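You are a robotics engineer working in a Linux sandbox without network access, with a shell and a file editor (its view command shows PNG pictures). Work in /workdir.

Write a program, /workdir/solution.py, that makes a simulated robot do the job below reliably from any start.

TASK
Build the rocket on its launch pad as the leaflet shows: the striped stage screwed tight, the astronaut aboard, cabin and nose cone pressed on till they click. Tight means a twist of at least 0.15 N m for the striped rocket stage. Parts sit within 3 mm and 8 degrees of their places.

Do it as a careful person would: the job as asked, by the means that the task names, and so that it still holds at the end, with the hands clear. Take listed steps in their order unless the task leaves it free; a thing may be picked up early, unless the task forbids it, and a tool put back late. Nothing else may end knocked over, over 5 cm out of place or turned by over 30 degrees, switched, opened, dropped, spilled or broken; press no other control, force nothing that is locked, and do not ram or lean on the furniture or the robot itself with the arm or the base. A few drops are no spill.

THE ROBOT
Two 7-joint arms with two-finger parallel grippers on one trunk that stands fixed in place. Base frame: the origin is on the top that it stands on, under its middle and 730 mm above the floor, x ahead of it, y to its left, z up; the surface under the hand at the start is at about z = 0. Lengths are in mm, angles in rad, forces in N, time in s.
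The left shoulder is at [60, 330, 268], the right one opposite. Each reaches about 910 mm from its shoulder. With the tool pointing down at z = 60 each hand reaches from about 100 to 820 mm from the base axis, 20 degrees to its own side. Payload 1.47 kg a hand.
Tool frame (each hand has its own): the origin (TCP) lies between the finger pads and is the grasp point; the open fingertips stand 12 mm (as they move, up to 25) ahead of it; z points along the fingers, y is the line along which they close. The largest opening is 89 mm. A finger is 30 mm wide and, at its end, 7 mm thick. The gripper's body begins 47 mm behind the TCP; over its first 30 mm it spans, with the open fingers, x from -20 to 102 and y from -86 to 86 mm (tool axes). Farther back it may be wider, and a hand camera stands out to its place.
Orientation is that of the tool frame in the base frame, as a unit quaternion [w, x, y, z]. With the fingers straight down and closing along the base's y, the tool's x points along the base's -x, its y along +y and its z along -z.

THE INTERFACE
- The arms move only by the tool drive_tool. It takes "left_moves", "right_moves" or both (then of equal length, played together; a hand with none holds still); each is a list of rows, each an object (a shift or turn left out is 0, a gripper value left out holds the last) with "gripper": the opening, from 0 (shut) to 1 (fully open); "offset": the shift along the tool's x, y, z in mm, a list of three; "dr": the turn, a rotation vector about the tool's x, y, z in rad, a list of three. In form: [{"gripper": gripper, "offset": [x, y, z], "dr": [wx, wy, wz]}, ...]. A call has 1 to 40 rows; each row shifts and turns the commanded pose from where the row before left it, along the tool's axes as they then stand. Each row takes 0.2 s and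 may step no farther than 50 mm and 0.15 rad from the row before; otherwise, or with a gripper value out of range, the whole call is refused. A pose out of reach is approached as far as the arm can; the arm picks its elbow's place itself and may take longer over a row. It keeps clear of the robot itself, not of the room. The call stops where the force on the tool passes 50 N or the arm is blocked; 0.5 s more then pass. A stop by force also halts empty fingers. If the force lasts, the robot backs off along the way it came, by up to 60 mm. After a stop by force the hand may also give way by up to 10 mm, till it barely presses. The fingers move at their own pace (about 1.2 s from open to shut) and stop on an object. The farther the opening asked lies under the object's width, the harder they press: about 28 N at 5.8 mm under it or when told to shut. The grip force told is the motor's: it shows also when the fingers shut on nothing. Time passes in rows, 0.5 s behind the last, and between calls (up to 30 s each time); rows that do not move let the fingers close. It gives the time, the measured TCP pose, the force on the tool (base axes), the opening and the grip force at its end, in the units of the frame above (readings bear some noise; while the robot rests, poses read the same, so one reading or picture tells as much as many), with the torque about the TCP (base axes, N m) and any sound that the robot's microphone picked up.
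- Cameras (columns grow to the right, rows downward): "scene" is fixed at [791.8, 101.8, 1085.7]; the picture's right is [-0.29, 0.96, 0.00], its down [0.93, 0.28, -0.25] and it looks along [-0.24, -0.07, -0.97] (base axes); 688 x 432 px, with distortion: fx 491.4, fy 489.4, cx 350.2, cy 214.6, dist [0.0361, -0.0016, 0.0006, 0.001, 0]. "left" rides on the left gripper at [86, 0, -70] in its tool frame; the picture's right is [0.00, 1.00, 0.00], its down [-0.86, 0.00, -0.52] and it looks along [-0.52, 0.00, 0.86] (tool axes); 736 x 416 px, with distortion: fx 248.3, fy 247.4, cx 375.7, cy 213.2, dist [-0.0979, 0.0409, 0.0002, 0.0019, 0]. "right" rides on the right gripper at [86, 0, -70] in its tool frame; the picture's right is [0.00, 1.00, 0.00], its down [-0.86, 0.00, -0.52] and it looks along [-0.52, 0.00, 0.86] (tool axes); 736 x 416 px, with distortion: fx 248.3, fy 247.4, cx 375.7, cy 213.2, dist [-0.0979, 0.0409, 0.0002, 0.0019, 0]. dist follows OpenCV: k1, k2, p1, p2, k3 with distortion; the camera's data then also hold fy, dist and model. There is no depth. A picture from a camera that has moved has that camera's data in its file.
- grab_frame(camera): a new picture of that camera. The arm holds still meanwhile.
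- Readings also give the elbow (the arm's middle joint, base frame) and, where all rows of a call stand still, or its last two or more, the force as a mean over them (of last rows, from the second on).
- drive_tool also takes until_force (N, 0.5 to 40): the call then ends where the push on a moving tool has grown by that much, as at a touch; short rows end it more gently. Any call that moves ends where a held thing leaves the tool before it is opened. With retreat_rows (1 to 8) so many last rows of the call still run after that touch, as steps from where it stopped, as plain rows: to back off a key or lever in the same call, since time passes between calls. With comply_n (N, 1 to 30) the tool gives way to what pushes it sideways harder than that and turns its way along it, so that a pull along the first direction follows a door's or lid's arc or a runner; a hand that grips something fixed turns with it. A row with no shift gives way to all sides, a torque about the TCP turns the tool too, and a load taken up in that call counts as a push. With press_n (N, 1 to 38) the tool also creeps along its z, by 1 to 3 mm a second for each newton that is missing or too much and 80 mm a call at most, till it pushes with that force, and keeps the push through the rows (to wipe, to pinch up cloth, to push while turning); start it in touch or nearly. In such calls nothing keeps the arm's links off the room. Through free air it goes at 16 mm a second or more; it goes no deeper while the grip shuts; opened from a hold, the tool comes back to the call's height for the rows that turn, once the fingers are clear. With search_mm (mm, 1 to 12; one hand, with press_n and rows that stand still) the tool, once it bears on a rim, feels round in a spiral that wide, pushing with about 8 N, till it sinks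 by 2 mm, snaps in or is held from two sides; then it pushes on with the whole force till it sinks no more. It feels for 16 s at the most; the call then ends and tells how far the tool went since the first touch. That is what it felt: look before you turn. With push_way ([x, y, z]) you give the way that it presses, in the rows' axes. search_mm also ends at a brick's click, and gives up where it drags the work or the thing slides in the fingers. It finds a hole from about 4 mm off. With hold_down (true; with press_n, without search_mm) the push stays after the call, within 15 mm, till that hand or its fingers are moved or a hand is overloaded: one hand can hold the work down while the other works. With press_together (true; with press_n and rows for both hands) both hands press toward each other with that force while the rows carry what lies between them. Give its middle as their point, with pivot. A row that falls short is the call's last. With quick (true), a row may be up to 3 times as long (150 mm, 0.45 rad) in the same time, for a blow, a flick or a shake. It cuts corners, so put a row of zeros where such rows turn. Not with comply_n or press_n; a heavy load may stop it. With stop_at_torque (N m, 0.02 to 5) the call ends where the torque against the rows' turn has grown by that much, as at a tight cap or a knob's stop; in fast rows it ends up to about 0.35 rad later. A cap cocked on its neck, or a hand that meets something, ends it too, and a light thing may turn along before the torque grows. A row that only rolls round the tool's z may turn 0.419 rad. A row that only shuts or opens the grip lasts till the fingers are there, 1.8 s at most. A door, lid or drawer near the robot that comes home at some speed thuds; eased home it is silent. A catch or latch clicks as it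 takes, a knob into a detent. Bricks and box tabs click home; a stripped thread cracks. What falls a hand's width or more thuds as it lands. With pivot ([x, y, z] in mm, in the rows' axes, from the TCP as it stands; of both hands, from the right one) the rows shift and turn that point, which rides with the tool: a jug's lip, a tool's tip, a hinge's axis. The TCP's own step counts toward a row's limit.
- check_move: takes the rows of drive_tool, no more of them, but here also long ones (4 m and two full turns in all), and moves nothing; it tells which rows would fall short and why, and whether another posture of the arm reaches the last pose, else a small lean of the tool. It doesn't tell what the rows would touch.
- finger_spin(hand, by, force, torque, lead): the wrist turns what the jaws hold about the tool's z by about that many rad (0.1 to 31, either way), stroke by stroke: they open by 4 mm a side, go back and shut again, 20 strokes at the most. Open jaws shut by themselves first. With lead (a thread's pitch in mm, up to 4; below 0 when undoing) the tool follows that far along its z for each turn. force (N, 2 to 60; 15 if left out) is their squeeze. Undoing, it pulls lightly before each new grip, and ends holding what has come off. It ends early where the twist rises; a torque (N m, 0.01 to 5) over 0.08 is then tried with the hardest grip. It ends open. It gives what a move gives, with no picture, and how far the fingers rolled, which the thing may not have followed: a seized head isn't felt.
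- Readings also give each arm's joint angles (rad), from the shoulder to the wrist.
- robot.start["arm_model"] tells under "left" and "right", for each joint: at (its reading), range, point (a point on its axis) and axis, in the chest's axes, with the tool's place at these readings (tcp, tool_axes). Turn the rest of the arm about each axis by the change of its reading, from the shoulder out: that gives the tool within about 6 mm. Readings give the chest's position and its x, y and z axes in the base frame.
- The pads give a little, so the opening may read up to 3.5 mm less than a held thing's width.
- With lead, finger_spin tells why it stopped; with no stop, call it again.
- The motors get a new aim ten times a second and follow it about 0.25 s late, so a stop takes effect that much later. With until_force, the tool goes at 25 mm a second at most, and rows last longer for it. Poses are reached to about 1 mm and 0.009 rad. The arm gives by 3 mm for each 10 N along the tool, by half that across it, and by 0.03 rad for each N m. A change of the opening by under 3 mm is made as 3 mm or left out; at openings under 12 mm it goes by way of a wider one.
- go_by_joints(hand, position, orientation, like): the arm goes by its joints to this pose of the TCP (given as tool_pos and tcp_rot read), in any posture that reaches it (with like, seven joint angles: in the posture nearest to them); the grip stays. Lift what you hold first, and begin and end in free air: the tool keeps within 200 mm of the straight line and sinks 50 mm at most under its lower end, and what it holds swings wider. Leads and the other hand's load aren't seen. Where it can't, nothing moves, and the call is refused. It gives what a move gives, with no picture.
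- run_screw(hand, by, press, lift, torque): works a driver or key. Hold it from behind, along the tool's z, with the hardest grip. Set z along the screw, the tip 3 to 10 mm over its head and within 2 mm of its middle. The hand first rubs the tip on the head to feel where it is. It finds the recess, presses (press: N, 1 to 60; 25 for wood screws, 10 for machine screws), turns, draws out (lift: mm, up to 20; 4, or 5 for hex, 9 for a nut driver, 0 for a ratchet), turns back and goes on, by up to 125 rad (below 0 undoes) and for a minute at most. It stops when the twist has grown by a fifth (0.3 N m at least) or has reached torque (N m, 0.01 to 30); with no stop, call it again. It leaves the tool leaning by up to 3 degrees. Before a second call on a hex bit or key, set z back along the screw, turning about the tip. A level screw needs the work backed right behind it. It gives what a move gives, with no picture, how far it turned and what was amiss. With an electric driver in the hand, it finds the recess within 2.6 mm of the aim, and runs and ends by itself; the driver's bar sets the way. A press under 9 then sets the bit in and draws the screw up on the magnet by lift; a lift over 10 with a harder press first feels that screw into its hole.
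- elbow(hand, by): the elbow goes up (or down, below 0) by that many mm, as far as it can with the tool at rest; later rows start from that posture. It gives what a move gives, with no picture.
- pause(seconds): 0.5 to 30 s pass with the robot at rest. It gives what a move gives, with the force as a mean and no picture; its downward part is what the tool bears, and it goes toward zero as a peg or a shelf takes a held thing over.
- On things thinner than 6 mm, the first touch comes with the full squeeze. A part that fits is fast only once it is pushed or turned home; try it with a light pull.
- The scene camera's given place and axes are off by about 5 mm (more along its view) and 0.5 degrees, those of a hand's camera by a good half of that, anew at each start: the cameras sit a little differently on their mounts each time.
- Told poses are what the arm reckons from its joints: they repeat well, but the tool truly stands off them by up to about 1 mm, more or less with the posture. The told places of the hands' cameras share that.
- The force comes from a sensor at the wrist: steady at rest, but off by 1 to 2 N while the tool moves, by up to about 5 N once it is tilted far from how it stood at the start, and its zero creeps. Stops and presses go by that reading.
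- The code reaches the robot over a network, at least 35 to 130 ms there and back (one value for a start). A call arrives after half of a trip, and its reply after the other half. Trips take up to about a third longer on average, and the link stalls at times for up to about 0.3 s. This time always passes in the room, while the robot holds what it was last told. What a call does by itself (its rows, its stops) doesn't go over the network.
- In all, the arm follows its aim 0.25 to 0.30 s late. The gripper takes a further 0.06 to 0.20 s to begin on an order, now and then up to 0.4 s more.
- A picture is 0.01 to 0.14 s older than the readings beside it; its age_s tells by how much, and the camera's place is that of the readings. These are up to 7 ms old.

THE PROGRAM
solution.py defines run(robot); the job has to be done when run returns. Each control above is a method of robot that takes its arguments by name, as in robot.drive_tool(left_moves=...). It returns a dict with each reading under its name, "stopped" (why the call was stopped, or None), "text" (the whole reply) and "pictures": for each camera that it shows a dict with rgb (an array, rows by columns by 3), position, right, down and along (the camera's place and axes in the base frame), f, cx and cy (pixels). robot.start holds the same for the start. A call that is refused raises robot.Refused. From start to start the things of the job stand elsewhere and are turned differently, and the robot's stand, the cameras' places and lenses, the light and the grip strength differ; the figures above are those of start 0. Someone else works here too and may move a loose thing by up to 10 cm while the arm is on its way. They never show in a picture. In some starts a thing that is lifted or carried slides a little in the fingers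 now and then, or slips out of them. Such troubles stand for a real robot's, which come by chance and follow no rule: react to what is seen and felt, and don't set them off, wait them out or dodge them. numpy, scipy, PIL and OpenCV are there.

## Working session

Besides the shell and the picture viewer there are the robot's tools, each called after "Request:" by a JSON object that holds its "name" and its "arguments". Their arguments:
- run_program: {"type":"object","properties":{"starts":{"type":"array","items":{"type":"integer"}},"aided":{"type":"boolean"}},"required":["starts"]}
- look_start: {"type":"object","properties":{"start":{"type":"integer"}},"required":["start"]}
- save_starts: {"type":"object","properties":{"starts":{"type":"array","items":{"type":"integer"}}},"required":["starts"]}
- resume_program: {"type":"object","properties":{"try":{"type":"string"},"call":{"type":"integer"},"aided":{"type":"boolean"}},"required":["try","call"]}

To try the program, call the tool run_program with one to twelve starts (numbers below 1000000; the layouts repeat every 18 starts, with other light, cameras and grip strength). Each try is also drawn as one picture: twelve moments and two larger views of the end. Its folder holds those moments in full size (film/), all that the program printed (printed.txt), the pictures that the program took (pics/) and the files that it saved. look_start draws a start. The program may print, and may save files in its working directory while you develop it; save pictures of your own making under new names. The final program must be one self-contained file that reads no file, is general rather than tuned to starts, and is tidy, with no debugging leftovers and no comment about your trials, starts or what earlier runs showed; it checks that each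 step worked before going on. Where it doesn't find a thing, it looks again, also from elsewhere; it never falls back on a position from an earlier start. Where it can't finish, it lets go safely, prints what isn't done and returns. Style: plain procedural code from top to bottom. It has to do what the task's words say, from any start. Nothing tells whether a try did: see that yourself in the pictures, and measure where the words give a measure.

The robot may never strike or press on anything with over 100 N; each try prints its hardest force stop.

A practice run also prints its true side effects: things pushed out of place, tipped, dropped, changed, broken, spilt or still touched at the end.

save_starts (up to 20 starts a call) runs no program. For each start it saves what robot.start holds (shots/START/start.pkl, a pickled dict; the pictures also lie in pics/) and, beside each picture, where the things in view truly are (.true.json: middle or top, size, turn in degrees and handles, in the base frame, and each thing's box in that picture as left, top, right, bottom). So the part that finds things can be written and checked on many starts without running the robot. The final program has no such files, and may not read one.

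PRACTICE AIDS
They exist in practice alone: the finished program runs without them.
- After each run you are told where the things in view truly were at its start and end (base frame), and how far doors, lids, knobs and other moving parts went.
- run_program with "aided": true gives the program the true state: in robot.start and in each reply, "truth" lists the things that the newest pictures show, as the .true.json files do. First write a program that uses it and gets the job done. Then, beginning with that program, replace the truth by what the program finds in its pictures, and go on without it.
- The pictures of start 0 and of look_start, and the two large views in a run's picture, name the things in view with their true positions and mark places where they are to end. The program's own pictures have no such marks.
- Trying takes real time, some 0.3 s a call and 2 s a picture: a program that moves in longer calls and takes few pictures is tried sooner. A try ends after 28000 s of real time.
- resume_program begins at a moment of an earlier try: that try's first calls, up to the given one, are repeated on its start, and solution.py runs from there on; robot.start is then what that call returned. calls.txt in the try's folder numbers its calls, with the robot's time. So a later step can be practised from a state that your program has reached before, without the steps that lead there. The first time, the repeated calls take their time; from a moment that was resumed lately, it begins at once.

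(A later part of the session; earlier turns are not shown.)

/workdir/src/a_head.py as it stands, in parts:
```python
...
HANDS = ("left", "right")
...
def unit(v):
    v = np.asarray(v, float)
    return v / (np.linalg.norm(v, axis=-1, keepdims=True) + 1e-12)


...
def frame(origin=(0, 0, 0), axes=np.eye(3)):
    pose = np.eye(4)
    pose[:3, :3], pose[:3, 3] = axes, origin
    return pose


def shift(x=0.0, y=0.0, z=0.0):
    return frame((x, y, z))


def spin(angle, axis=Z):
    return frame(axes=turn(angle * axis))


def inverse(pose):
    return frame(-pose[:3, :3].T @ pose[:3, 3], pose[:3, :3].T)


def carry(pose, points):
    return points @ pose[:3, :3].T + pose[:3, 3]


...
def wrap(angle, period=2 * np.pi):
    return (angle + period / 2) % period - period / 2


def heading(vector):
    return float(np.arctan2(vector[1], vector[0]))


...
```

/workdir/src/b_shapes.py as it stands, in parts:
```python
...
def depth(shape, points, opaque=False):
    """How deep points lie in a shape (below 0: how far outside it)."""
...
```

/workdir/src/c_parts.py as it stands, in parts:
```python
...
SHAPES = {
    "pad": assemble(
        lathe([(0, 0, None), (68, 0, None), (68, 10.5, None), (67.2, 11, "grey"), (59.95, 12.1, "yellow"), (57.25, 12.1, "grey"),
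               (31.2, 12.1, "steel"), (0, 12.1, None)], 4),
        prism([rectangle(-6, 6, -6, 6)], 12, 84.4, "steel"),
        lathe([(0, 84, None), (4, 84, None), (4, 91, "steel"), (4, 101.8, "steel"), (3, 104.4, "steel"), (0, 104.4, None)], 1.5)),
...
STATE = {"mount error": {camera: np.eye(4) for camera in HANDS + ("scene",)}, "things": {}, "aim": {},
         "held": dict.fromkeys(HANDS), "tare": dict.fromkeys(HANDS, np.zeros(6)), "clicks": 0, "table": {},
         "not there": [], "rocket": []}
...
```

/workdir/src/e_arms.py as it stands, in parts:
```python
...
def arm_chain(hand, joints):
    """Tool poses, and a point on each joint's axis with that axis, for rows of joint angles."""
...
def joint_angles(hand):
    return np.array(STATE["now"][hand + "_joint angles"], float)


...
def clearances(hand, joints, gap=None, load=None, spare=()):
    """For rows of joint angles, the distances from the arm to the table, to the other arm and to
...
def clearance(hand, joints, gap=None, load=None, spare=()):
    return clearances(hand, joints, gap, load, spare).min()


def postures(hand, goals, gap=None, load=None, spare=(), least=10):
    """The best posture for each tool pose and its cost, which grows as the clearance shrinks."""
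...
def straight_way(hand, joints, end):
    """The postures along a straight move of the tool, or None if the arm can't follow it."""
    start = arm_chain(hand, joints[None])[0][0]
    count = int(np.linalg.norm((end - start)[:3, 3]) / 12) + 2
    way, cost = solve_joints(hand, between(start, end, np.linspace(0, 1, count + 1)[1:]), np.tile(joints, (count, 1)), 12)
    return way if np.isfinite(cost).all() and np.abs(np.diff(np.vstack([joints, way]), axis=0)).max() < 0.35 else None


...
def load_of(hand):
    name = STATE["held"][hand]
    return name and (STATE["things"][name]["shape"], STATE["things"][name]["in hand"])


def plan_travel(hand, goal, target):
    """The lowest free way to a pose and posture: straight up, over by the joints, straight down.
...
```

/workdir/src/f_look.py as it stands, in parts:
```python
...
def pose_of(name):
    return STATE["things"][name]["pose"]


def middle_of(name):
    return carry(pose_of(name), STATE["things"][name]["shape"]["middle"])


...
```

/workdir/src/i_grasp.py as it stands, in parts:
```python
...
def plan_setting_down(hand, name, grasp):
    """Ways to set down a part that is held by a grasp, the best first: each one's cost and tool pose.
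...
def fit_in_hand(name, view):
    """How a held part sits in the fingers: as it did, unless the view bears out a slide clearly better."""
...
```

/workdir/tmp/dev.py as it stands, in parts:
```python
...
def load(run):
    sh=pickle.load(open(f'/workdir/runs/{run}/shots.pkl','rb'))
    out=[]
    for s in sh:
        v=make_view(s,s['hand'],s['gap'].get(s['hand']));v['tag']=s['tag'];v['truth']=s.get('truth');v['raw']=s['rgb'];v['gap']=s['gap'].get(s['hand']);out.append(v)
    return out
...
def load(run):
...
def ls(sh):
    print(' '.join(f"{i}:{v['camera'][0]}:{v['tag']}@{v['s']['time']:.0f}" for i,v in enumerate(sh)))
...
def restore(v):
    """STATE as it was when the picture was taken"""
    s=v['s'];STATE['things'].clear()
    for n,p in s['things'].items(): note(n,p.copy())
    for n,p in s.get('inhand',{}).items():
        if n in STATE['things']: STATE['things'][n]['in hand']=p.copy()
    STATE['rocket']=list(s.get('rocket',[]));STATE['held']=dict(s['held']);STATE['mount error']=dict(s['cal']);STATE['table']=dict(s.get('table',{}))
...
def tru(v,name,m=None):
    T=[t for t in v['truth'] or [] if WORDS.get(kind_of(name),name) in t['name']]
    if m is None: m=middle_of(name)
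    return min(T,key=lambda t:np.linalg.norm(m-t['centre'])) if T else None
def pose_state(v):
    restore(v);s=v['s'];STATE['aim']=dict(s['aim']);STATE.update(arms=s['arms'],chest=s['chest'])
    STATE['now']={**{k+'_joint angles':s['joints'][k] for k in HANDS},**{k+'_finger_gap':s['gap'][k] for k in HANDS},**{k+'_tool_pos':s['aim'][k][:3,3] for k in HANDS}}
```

View /workdir/tmp/a.png

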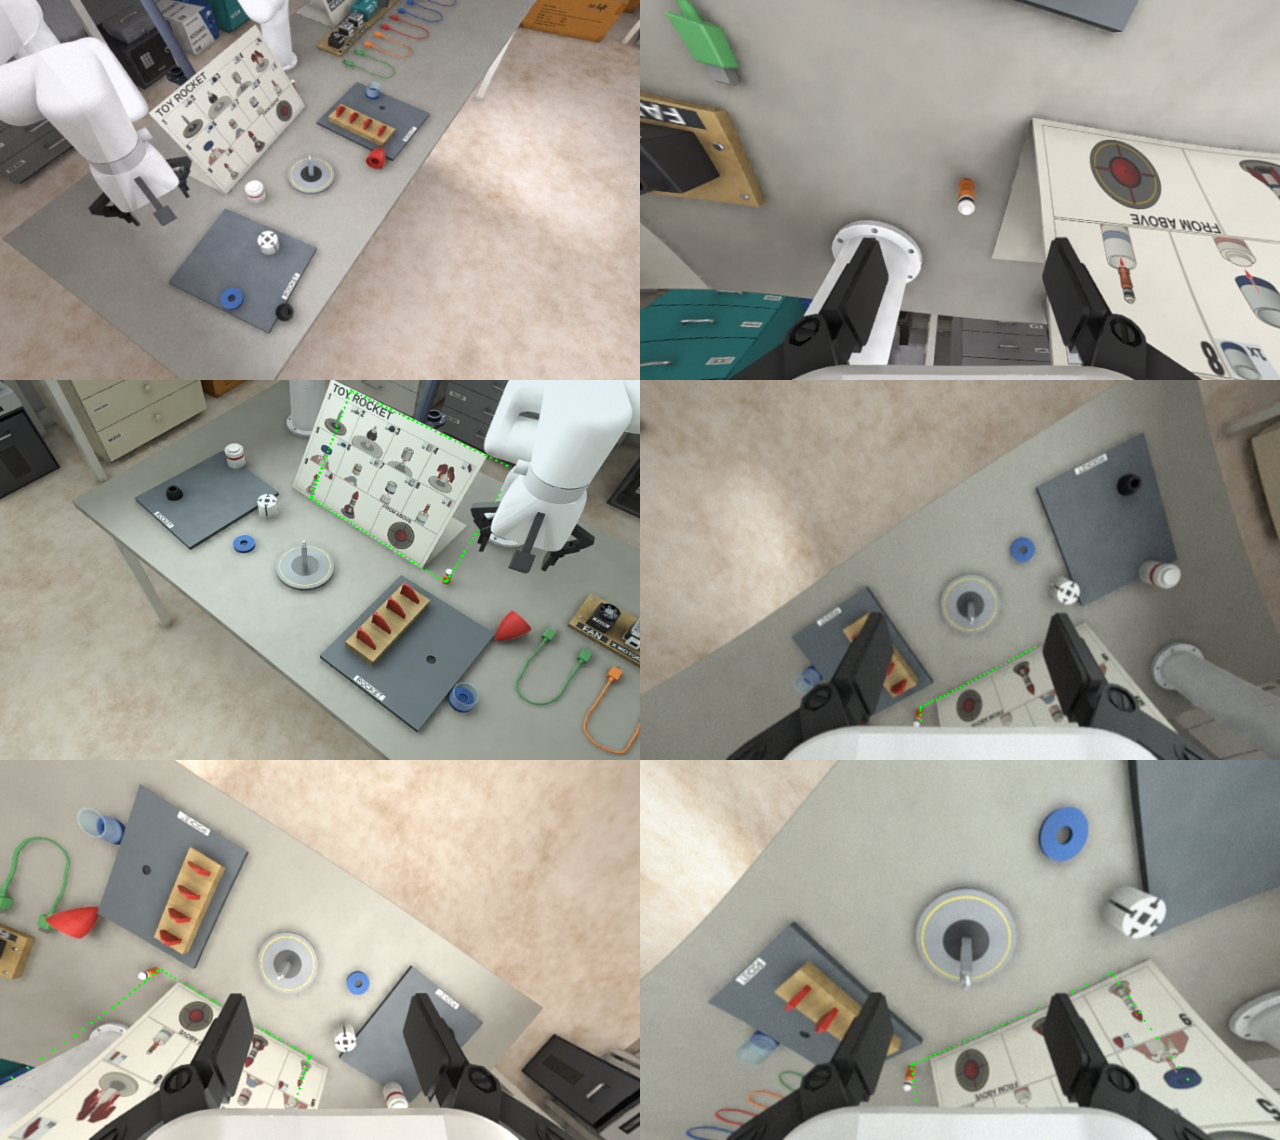

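```bash
cd /workdir && cat > tmp/t42.py <<'E'
exec(open('/workdir/tmp/dev.py').read())
def tpose(t,like):
    yaw=heading(like[:3,0]);yaw+=wrap(np.radians(t['yaw'])-yaw,np.pi/2)
    p=spin(yaw);m=carry(p,SHAPES['leaflet']['middle']);return shift(t['centre'][0]-m[0],t['centre'][1]-m[1])@p
for run in sys.argv[1:]:
    sh=load(run);last=None;print(run)
    for i,v in enumerate(sh):
        if 'leaflet' not in v['s']['things']: continue
        pose_state(v);t=tru(v,'leaflet') or last;last=t
        if t is None: continue
        P=tpose(t,pose_of('leaflet'))
        if run=='024_start26' and v['s']['time']>770: P=tpose(dict(centre=[204,49,133],yaw=82),P)
        for h in HANDS:
            _,(pts,),(ax,)=arm_chain(h,joint_angles(h)[None])
            s=np.linspace(0,1,21);line=pts[1]+s[:,None]*(pts[2]-pts[1]);d=-depth(SHAPES['leaflet'],carry(inverse(P),line))
            if d.min()<100: print('  ',i,v['tag'],h,round(v['s']['time']),joint_angles(h)[:4],'dist',d.min().round(),'share',s[d.argmin()].round(2))
E
python3 tmp/t42.py 024_start26 024_start27 024_start28 023_start47 | head -50; sed -n 1,200p src/b_shapes.py | grep -n "def \|return" | head -50
```

```text
024_start26
   9 study_pad: left 65 [ 0.87  0.33 -0.01  1.61] dist 100.0 share 0.15
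   11 study_pad: left 69 [ 0.72  0.36 -0.01  1.78] dist 99.0 share 0.15
   13 study_pad: left 72 [ 0.54  0.38 -0.    1.66] dist 98.0 share 0.15
   48 look_in_hand:fin 3 left 325 [ 0.78  0.39 -0.01  1.83] dist 97.0 share 0.2
   49 put_on:fin 3 left 336 [ 0.78  0.41 -0.01  1.83] dist 96.0 share 0.2
   54 look_in_hand:fin 4 left 364 [0.1  0.53 0.67 1.75] dist 97.0 share 0.2
   55 put_on:fin 4 left 376 [0.1  0.55 0.67 1.76] dist 97.0 share 0.2
   58 pick_up:ring left 398 [1.28 0.78 0.03 1.45] dist 82.0 share 0.25
   59 look_in_hand:ring left 406 [1.25 0.81 0.04 1.4 ] dist 79.0 share 0.25
   76 locate:cabin left 638 [0.23 0.41 0.03 1.72] dist 99.0 share 0.15
   78 look_in_hand:cabin left 651 [0.2  0.41 0.01 1.94] dist 100.0 share 0.15
   82 locate:astronaut left 707 [0.24 0.58 0.01 1.47] dist 92.0 share 0.2
   83 locate:astronaut left 710 [0.3  0.56 0.03 1.62] dist 92.0 share 0.2
   84 pick_up:astronaut left 716 [0.29 0.53 0.01 1.69] dist 94.0 share 0.2
   85 look_in_hand:astronaut left 722 [0.29 0.54 0.01 1.7 ] dist 93.0 share 0.2
   92 pick_up:nose left 778 [ 0.06  1.01 -0.01  0.91] dist 79.0 share 0.3
   93 look_in_hand:nose left 784 [0.04 0.86 0.   1.18] dist 88.0 share 0.3
024_start27
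   53 look_in_hand:fin 4 left 322 [ 1.18  0.45 -0.64  1.85] dist 99.0 share 0.2
   54 put_on:fin 4 left 334 [ 1.16  0.47 -0.63  1.85] dist 98.0 share 0.2
   94 pick_up:nose left 724 [-0.11  0.76 -0.04  1.76] dist 98.0 share 0.2
024_start28
   21 pick_up:nozzle right 110 [0.41 0.76 0.01 1.4 ] dist 96.0 share 0.3
   22 look_in_hand:nozzle right 117 [0.4  0.77 0.02 1.4 ] dist 95.0 share 0.3
023_start47
4:def section(polygons):
18:    return dict(low=low, pitch=pitch, table=np.where(inside, distance, -distance).astype(np.float32))
21:def section_depth(figure, u, v):
26:    return np.where(beyond > 0, -np.hypot(inner, beyond), inner)
29:def spread(a, b, spacing):
32:    return a + (np.arange(count)[:, None] + 0.5) / count * (b - a)
35:def circle(radius, height, spacing):
38:    return radius * out + height * Z, out
41:def lathe(corners, spacing=2.5, clear=False):
64:    return piece
67:def prism(polygons, low, high, paint, pose=np.eye(4), spacing=2.5, cut=False):
88:    return piece
91:def rectangle(x0, x1, y0, y1):
92:    return [(x0, y0), (x1, y0), (x1, y1), (x0, y1)]
95:def piece_depth(piece, points):
97:        return section_depth(piece["figure"], np.hypot(points[..., 0], points[..., 1]), points[..., 2])
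101:    return np.where((across < 0) & (along < 0), -np.hypot(across, along), np.minimum(across, along))
104:def depth(shape, points, opaque=False):
111:    return result
114:def assemble(*pieces):
134:    return shape
137:def outline(shape, eye):
148:    return both[:, :3], both[:, 3:]
151:def hidden(points, eye, solids):
166:    return covered
```

```bash
cd /workdir && cat > tmp/t43.py <<'E'
exec(open('/workdir/tmp/t42.py').read().split('for run in')[0])
sh=load('024_start26');v=sh[92];pose_state(v);h='left'
_,(pts,),(ax,)=arm_chain(h,joint_angles(h)[None]);print(pts,ax[1])
a=unit(pts[2]-pts[1]);F=frame(pts[1],np.array([ax[1],np.cross(a,ax[1]),a]).T)
for nm,P in (('est',pose_of('leaflet')),('orig',tpose(dict(centre=[184,39,133],yaw=84),pose_of('leaflet'))),('final',tpose(dict(centre=[204,49,133],yaw=82),pose_of('leaflet')))):
    c=carry(P,np.array([[s*210,y,263] for s in (1,-1) for y in (50,)],float));c2=carry(P,SHAPES['leaflet']['corners']);c2=c2[c2[:,2]>250];k=c2[:,1].argmax()
    print(nm,'corner',c2[k],'in link frame (along j2 axis, front/back, up the link)',carry(inverse(F),c2[k]))
print(dict(zip(['table','arm']+list(STATE['things']),clearances(h,joint_angles(h)[None])[0].round())))
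im=cv2.imread('/workdir/runs/024_start26/film/'+sorted(__import__('os').listdir('/workdir/runs/024_start26/film'))[10]);cv2.imwrite('/workdir/tmp/a.png',im)
E
python3 tmp/t43.py; ls runs/024_start26/film
```

```text
[[ 60.2  330.   268.  ]
 [ 60.2  330.   268.  ]
 [307.4  315.45 424.63]
 [335.45 314.27 380.23]
 [683.53 295.7  337.71]
 [683.53 295.7  337.71]
 [692.16 292.73 214.84]] [0.06 1.   0.  ]
est corner [151.37 250.8  259.77] in link frame (along j2 axis, front/back, up the link) [-73.69 -58.1   76.45]
orig corner [154.24 253.29 259.  ] in link frame (along j2 axis, front/back, up the link) [-71.04 -60.2   78.33]
final corner [181.73 264.19 259.  ] in link frame (along j2 axis, front/back, up the link) [-58.53 -74.53 100.99]
{'table': np.float64(68.0), 'arm': np.float64(484.0), 'stand': np.float64(103.0), 'leaflet': np.float64(11.0), 'fin board': np.float64(47.0), 'hull board': np.float64(120.0), 'pad': np.float64(120.0), 'fin 1': np.float64(120.0), 'fin 2': np.float64(120.0), 'fin 3': np.float64(120.0), 'fin 4': np.float64(120.0), 'nozzle': np.float64(120.0), 'stage': np.float64(120.0), 'tail': np.float64(120.0), 'cabin': np.float64(120.0), 'ring': np.float64(120.0), 'nose': np.float64(21.0), 'astronaut': np.float64(120.0)}
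00_0s.png
01_32s.png
02_78s.png
03_115s.png
04_152s.png
05_215s.png
06_269s.png
07_372s.png
08_464s.png
09_642s.png
10_755s.png
11_866s.png
```

```bash
cd /workdir && cat > tmp/lay.py <<'E'
exec(open('/workdir/tmp/dev.py').read())
import os
L={}
for s in range(18,36):
    f=sorted(glob.glob(f'/workdir/runs/01[67]_start{s}/shots.pkl'))[-1]
    sh=pickle.load(open(f,'rb'));T={}
    for v in sh[::-1]:
        seen={}
        for t in v['truth'] or []:
            if 'centre' in t: seen.setdefault(t['name'],[]).append(t)
        for k,ts in seen.items():
            if len(ts)>=len(T.get(k,[])): T[k]=ts
    L[s%18]=T
pickle.dump(L,open('/workdir/tmp/layouts.pkl','wb'))
for k in range(18):
    T=L[k];g=lambda w:[t for n,ts in T.items() if w in n for t in ts]
    print(k,' '.join(f"{w[:4]}({t['centre'][0]:.0f},{t['centre'][1]:.0f}{'/%d'%t['yaw'] if w in('leaflet',) else ''}{'^%d'%t['tilt'] if t['tilt']>30 else ''})" for w in ('leaflet','launch','nozzle','tail','locking','stage','cabin','astro','nose') for t in g(w)[:1]))
E
python3 tmp/lay.py
```

```text
0 leaf(181,7/87) laun(457,16) nozz(441,-149) tail(431,-313) lock(534,-254) stag(647,-34) cabi(592,122) astr(451,170) nose(398,404^115)
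1 laun(413,-106) nozz(576,-184) tail(418,-293) lock(392,-397) stag(652,-162) cabi(588,253) astr(418,54) nose(509,89^115)
2 leaf(195,26/88) laun(467,58) nozz(639,80) tail(501,-87) lock(374,-225) stag(657,-90) cabi(540,316) astr(345,127) nose(369,438^91)
3 leaf(218,-83/91) laun(476,-67) nozz(342,-379) tail(543,-371) lock(620,-80) stag(477,-271) cabi(562,100) astr(484,80) nose(599,268^115)
4 laun(421,-41) nozz(388,-250) tail(541,-355) lock(634,-102) stag(535,-197) cabi(541,5) astr(335,164) nose(580,418^115)
5 leaf(200,-32/91) laun(470,-37) nozz(604,-232) tail(365,-388) lock(495,-383) stag(464,-481) cabi(392,143) astr(658,213) nose(495,77^115)
6 laun(480,-35) nozz(391,-416) tail(543,-451) lock(631,-207) stag(385,-260) cabi(685,234) astr(669,110) nose(535,151^115)
7 leaf(218,-20/94) laun(450,-60) nozz(686,-306) tail(603,-151) lock(369,-310) stag(506,-173) cabi(373,290) astr(609,-38) nose(366,62^115)
8 leaf(184,39/84) laun(466,-17) nozz(445,-208) tail(409,-455) lock(343,-302) stag(660,-71) cabi(590,222) astr(622,156) nose(597,295^115)
9 leaf(206,43/89) laun(480,45) nozz(527,-367) tail(404,-152) lock(524,-114) stag(333,-346) cabi(528,495) astr(299,312) nose(336,484^115)
10 leaf(184,-17/96) laun(470,-77) nozz(649,-71) tail(292,-314) lock(624,-341) stag(475,-524^90) cabi(565,383) astr(388,46) nose(407,387^98)
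11 laun(462,-52) nozz(647,-424) tail(508,-307) lock(523,-466) stag(375,-197) cabi(440,344) astr(194,226) nose(593,107^94)
12 leaf(198,-2/93) laun(450,-32) nozz(512,-485) tail(639,-353) lock(384,-224) stag(588,-131) cabi(656,425) astr(655,121) nose(485,108^115)
13 laun(446,-51) nozz(426,-355) tail(366,-494) lock(599,-431) stag(642,-307) cabi(652,269) astr(526,67) nose(433,437^113)
14 leaf(242,244/44) laun(385,80) nozz(353,-248) tail(90,-117) lock(183,-262) stag(262,-96) cabi(671,56) astr(776,121) nose(736,444^117)
15 leaf(195,44/88) laun(436,56) nozz(356,-307) tail(434,-221) lock(468,-370) stag(576,-56^90) cabi(605,522) astr(638,118) nose(465,545^102)
16 leaf(180,-2/93) laun(455,6) nozz(543,-163) tail(458,-335) lock(632,1) stag(467,-85^74) cabi(392,150) astr(586,118) nose(335,526^115)
17 leaf(184,26/83) laun(484,42) nozz(431,-78) tail(405,-275) lock(643,-294) stag(514,-459) cabi(504,475) astr(670,347) nose(398,185^115)
```

```bash
cd /workdir && cat > tmp/t44.py <<'E'
exec(open('/workdir/tmp/dev.py').read())
sh=load('024_start27');ls(sh[92:]);v=sh[95];pose_state(v);h='left'
th=STATE['things']['nose'];th['in hand']=fit_in_hand('nose',v);th['width']=55
print(STATE['aim'][h],joint_angles(h))
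names=['table','arm']+[n for n in STATE['things'] if n!='nose']
print(dict(zip(names,clearances(h,joint_angles(h)[None],load=load_of(h))[0].round())))
for c,tool in plan_setting_down(h,'nose',inverse(th['in hand']))[:8]:
    g=shift(z=25)@tool;(q,),(cc,)=postures(h,[g],load=load_of(h),least=2);print(round(c,1),g[:3,3],g[:3,2],cc,q,np.isfinite(cc) and plan_travel(h,g,q) is not None)
for H in (100,125,150,200,250,300):
    w=straight_way(h,joint_angles(h),shift(z=H-STATE['aim'][h][2,3])@STATE['aim'][h]);print(H,None if w is None else (w[-1],clearance(h,w,load=load_of(h))))
for i in (103,104):
    v=sh[i];restore(v);t=tru(v,'nose');print(v['tag'],v['camera'],v['tool'][:3,3],middle_of('nose'),t['centre'],t['tilt'],v['gap'])
E
python3 tmp/t44.py; sed -n '/== 14/,$p' runs/024_start27/log.txt | head -5;  sed -n '504,516p' runs/024_start27/calls.txt
```

```text
0:l:locate:nose@701 1:l:locate:nose@705 2:l:pick_up:nose@724 3:l:look_in_hand:nose@730 4:l:look_in_hand:nose@743 5:l:locate:nose@755 6:l:locate:nose@758 7:l:pick_up:nose@764 8:l:look_in_hand:nose@771 9:l:look_in_hand:nose@777 10:l:put_on:nose@787 11:l:come_over:nose@792 12:l:come_over:nose@802
   in hand evidence [ 35.  38.  55.  11.   8.  55.  11.  -7. -21.  -7.  -5. -12.  -7.  38.  56.  26.]
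   pixels 6.078504000163804
[[ -0.38   0.32  -0.87 325.1 ]
 [  0.02   0.94   0.34 485.6 ]
 [  0.92   0.11  -0.37  68.4 ]
 [  0.     0.     0.     1.  ]] [-0.1   0.59 -0.05  2.   -0.46  1.66  2.99]
{'table': np.float64(36.0), 'arm': np.float64(488.0), 'stand': np.float64(135.0), 'leaflet': np.float64(15.0), 'fin board': np.float64(25.0), 'hull board': np.float64(120.0), 'pad': np.float64(120.0), 'fin 1': np.float64(120.0), 'fin 2': np.float64(120.0), 'fin 3': np.float64(120.0), 'fin 4': np.float64(120.0), 'nozzle': np.float64(120.0), 'stage': np.float64(120.0), 'tail': np.float64(120.0), 'cabin': np.float64(120.0), 'ring': np.float64(120.0), 'astronaut': np.float64(120.0)}
4.2 [415.12 403.81  63.03] [-0.43 -0.43 -0.79] 0.0734020484077929 [-0.36  0.39  0.    2.07  0.26  1.31  0.27] False
4.3 [415.12 403.81  63.03] [-0.   -0.61 -0.79] 0.2008049322272486 [-0.51  0.2   0.    2.37  0.67  1.04  0.58] False
4.3 [415.12 403.81  63.03] [-0.61  0.   -0.79] 0.02388716550290913 [-0.15  0.43  0.    2.   -0.09  1.37 -0.1 ] False
4.5 [575.12 404.04  63.09] [-0.   -0.61 -0.79] 0.2308657663830475 [-0.38  0.58  0.    1.8   0.68  1.14  0.78] False
4.8 [575.12 404.04  63.09] [ 0.43 -0.43 -0.79] 0.4102285370283407 [-0.28  0.34  0.    2.21  1.23  0.61  1.01] False
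5.1 [415.12 403.81  63.03] [ 0.43 -0.43 -0.79] 0.9826439373413216 [-0.44 -0.03  0.    2.71  1.29  0.64  0.78] False
5.2 [575.12 404.04  63.09] [-0.43 -0.43 -0.79] 0.8679401689432513 [-0.73  0.98  0.7   1.3  -0.18  1.57  0.71] False
5.8 [575.12 404.04  63.09] [-0.43  0.43 -0.79] 1.0753888802929938 [-0.43  0.9   0.7   1.43 -0.85  1.66 -0.33] False
100 None
125 None
150 None
200 None
250 None
300 None
come_over:nose left [477.1  42.9 312.6] [479.63  45.87 207.95] [478.0, 42.0, 273.0] 0 27.6
come_over:nose left [477.8  43.  311.7] [479.76  45.8  207.94] [480.0, 44.0, 209.0] 0 0.0
== 14 press_home nose time 788.5 call 504 real 1236 shots 103
   track [0.48 0.47 0.46] [ 0.15 -0.11 -0.  ] yaw 0.0
press_home nose: the fingers did not land on the nose
   track [0.52 0.51 0.5 ] [-0.12 -0.25  0.03] yaw 0.1
   press 9 [0.15 0.39 0.27] [ 0.1  -0.3   8.5  -0.02 -0.02 -0.01]
504 790.3 s drive_tool
505 791.5 s drive_tool
506 792.3 s go_by_joints
507 792.4 s grab_frame
508 794.5 s drive_tool
509 796.5 s drive_tool
510 798.4 s drive_tool
511 799.8 s drive_tool
512 801.4 s drive_tool
513 802.3 s go_by_joints
514 802.4 s grab_frame
515 804.6 s drive_tool
516 806.5 s drive_tool
```

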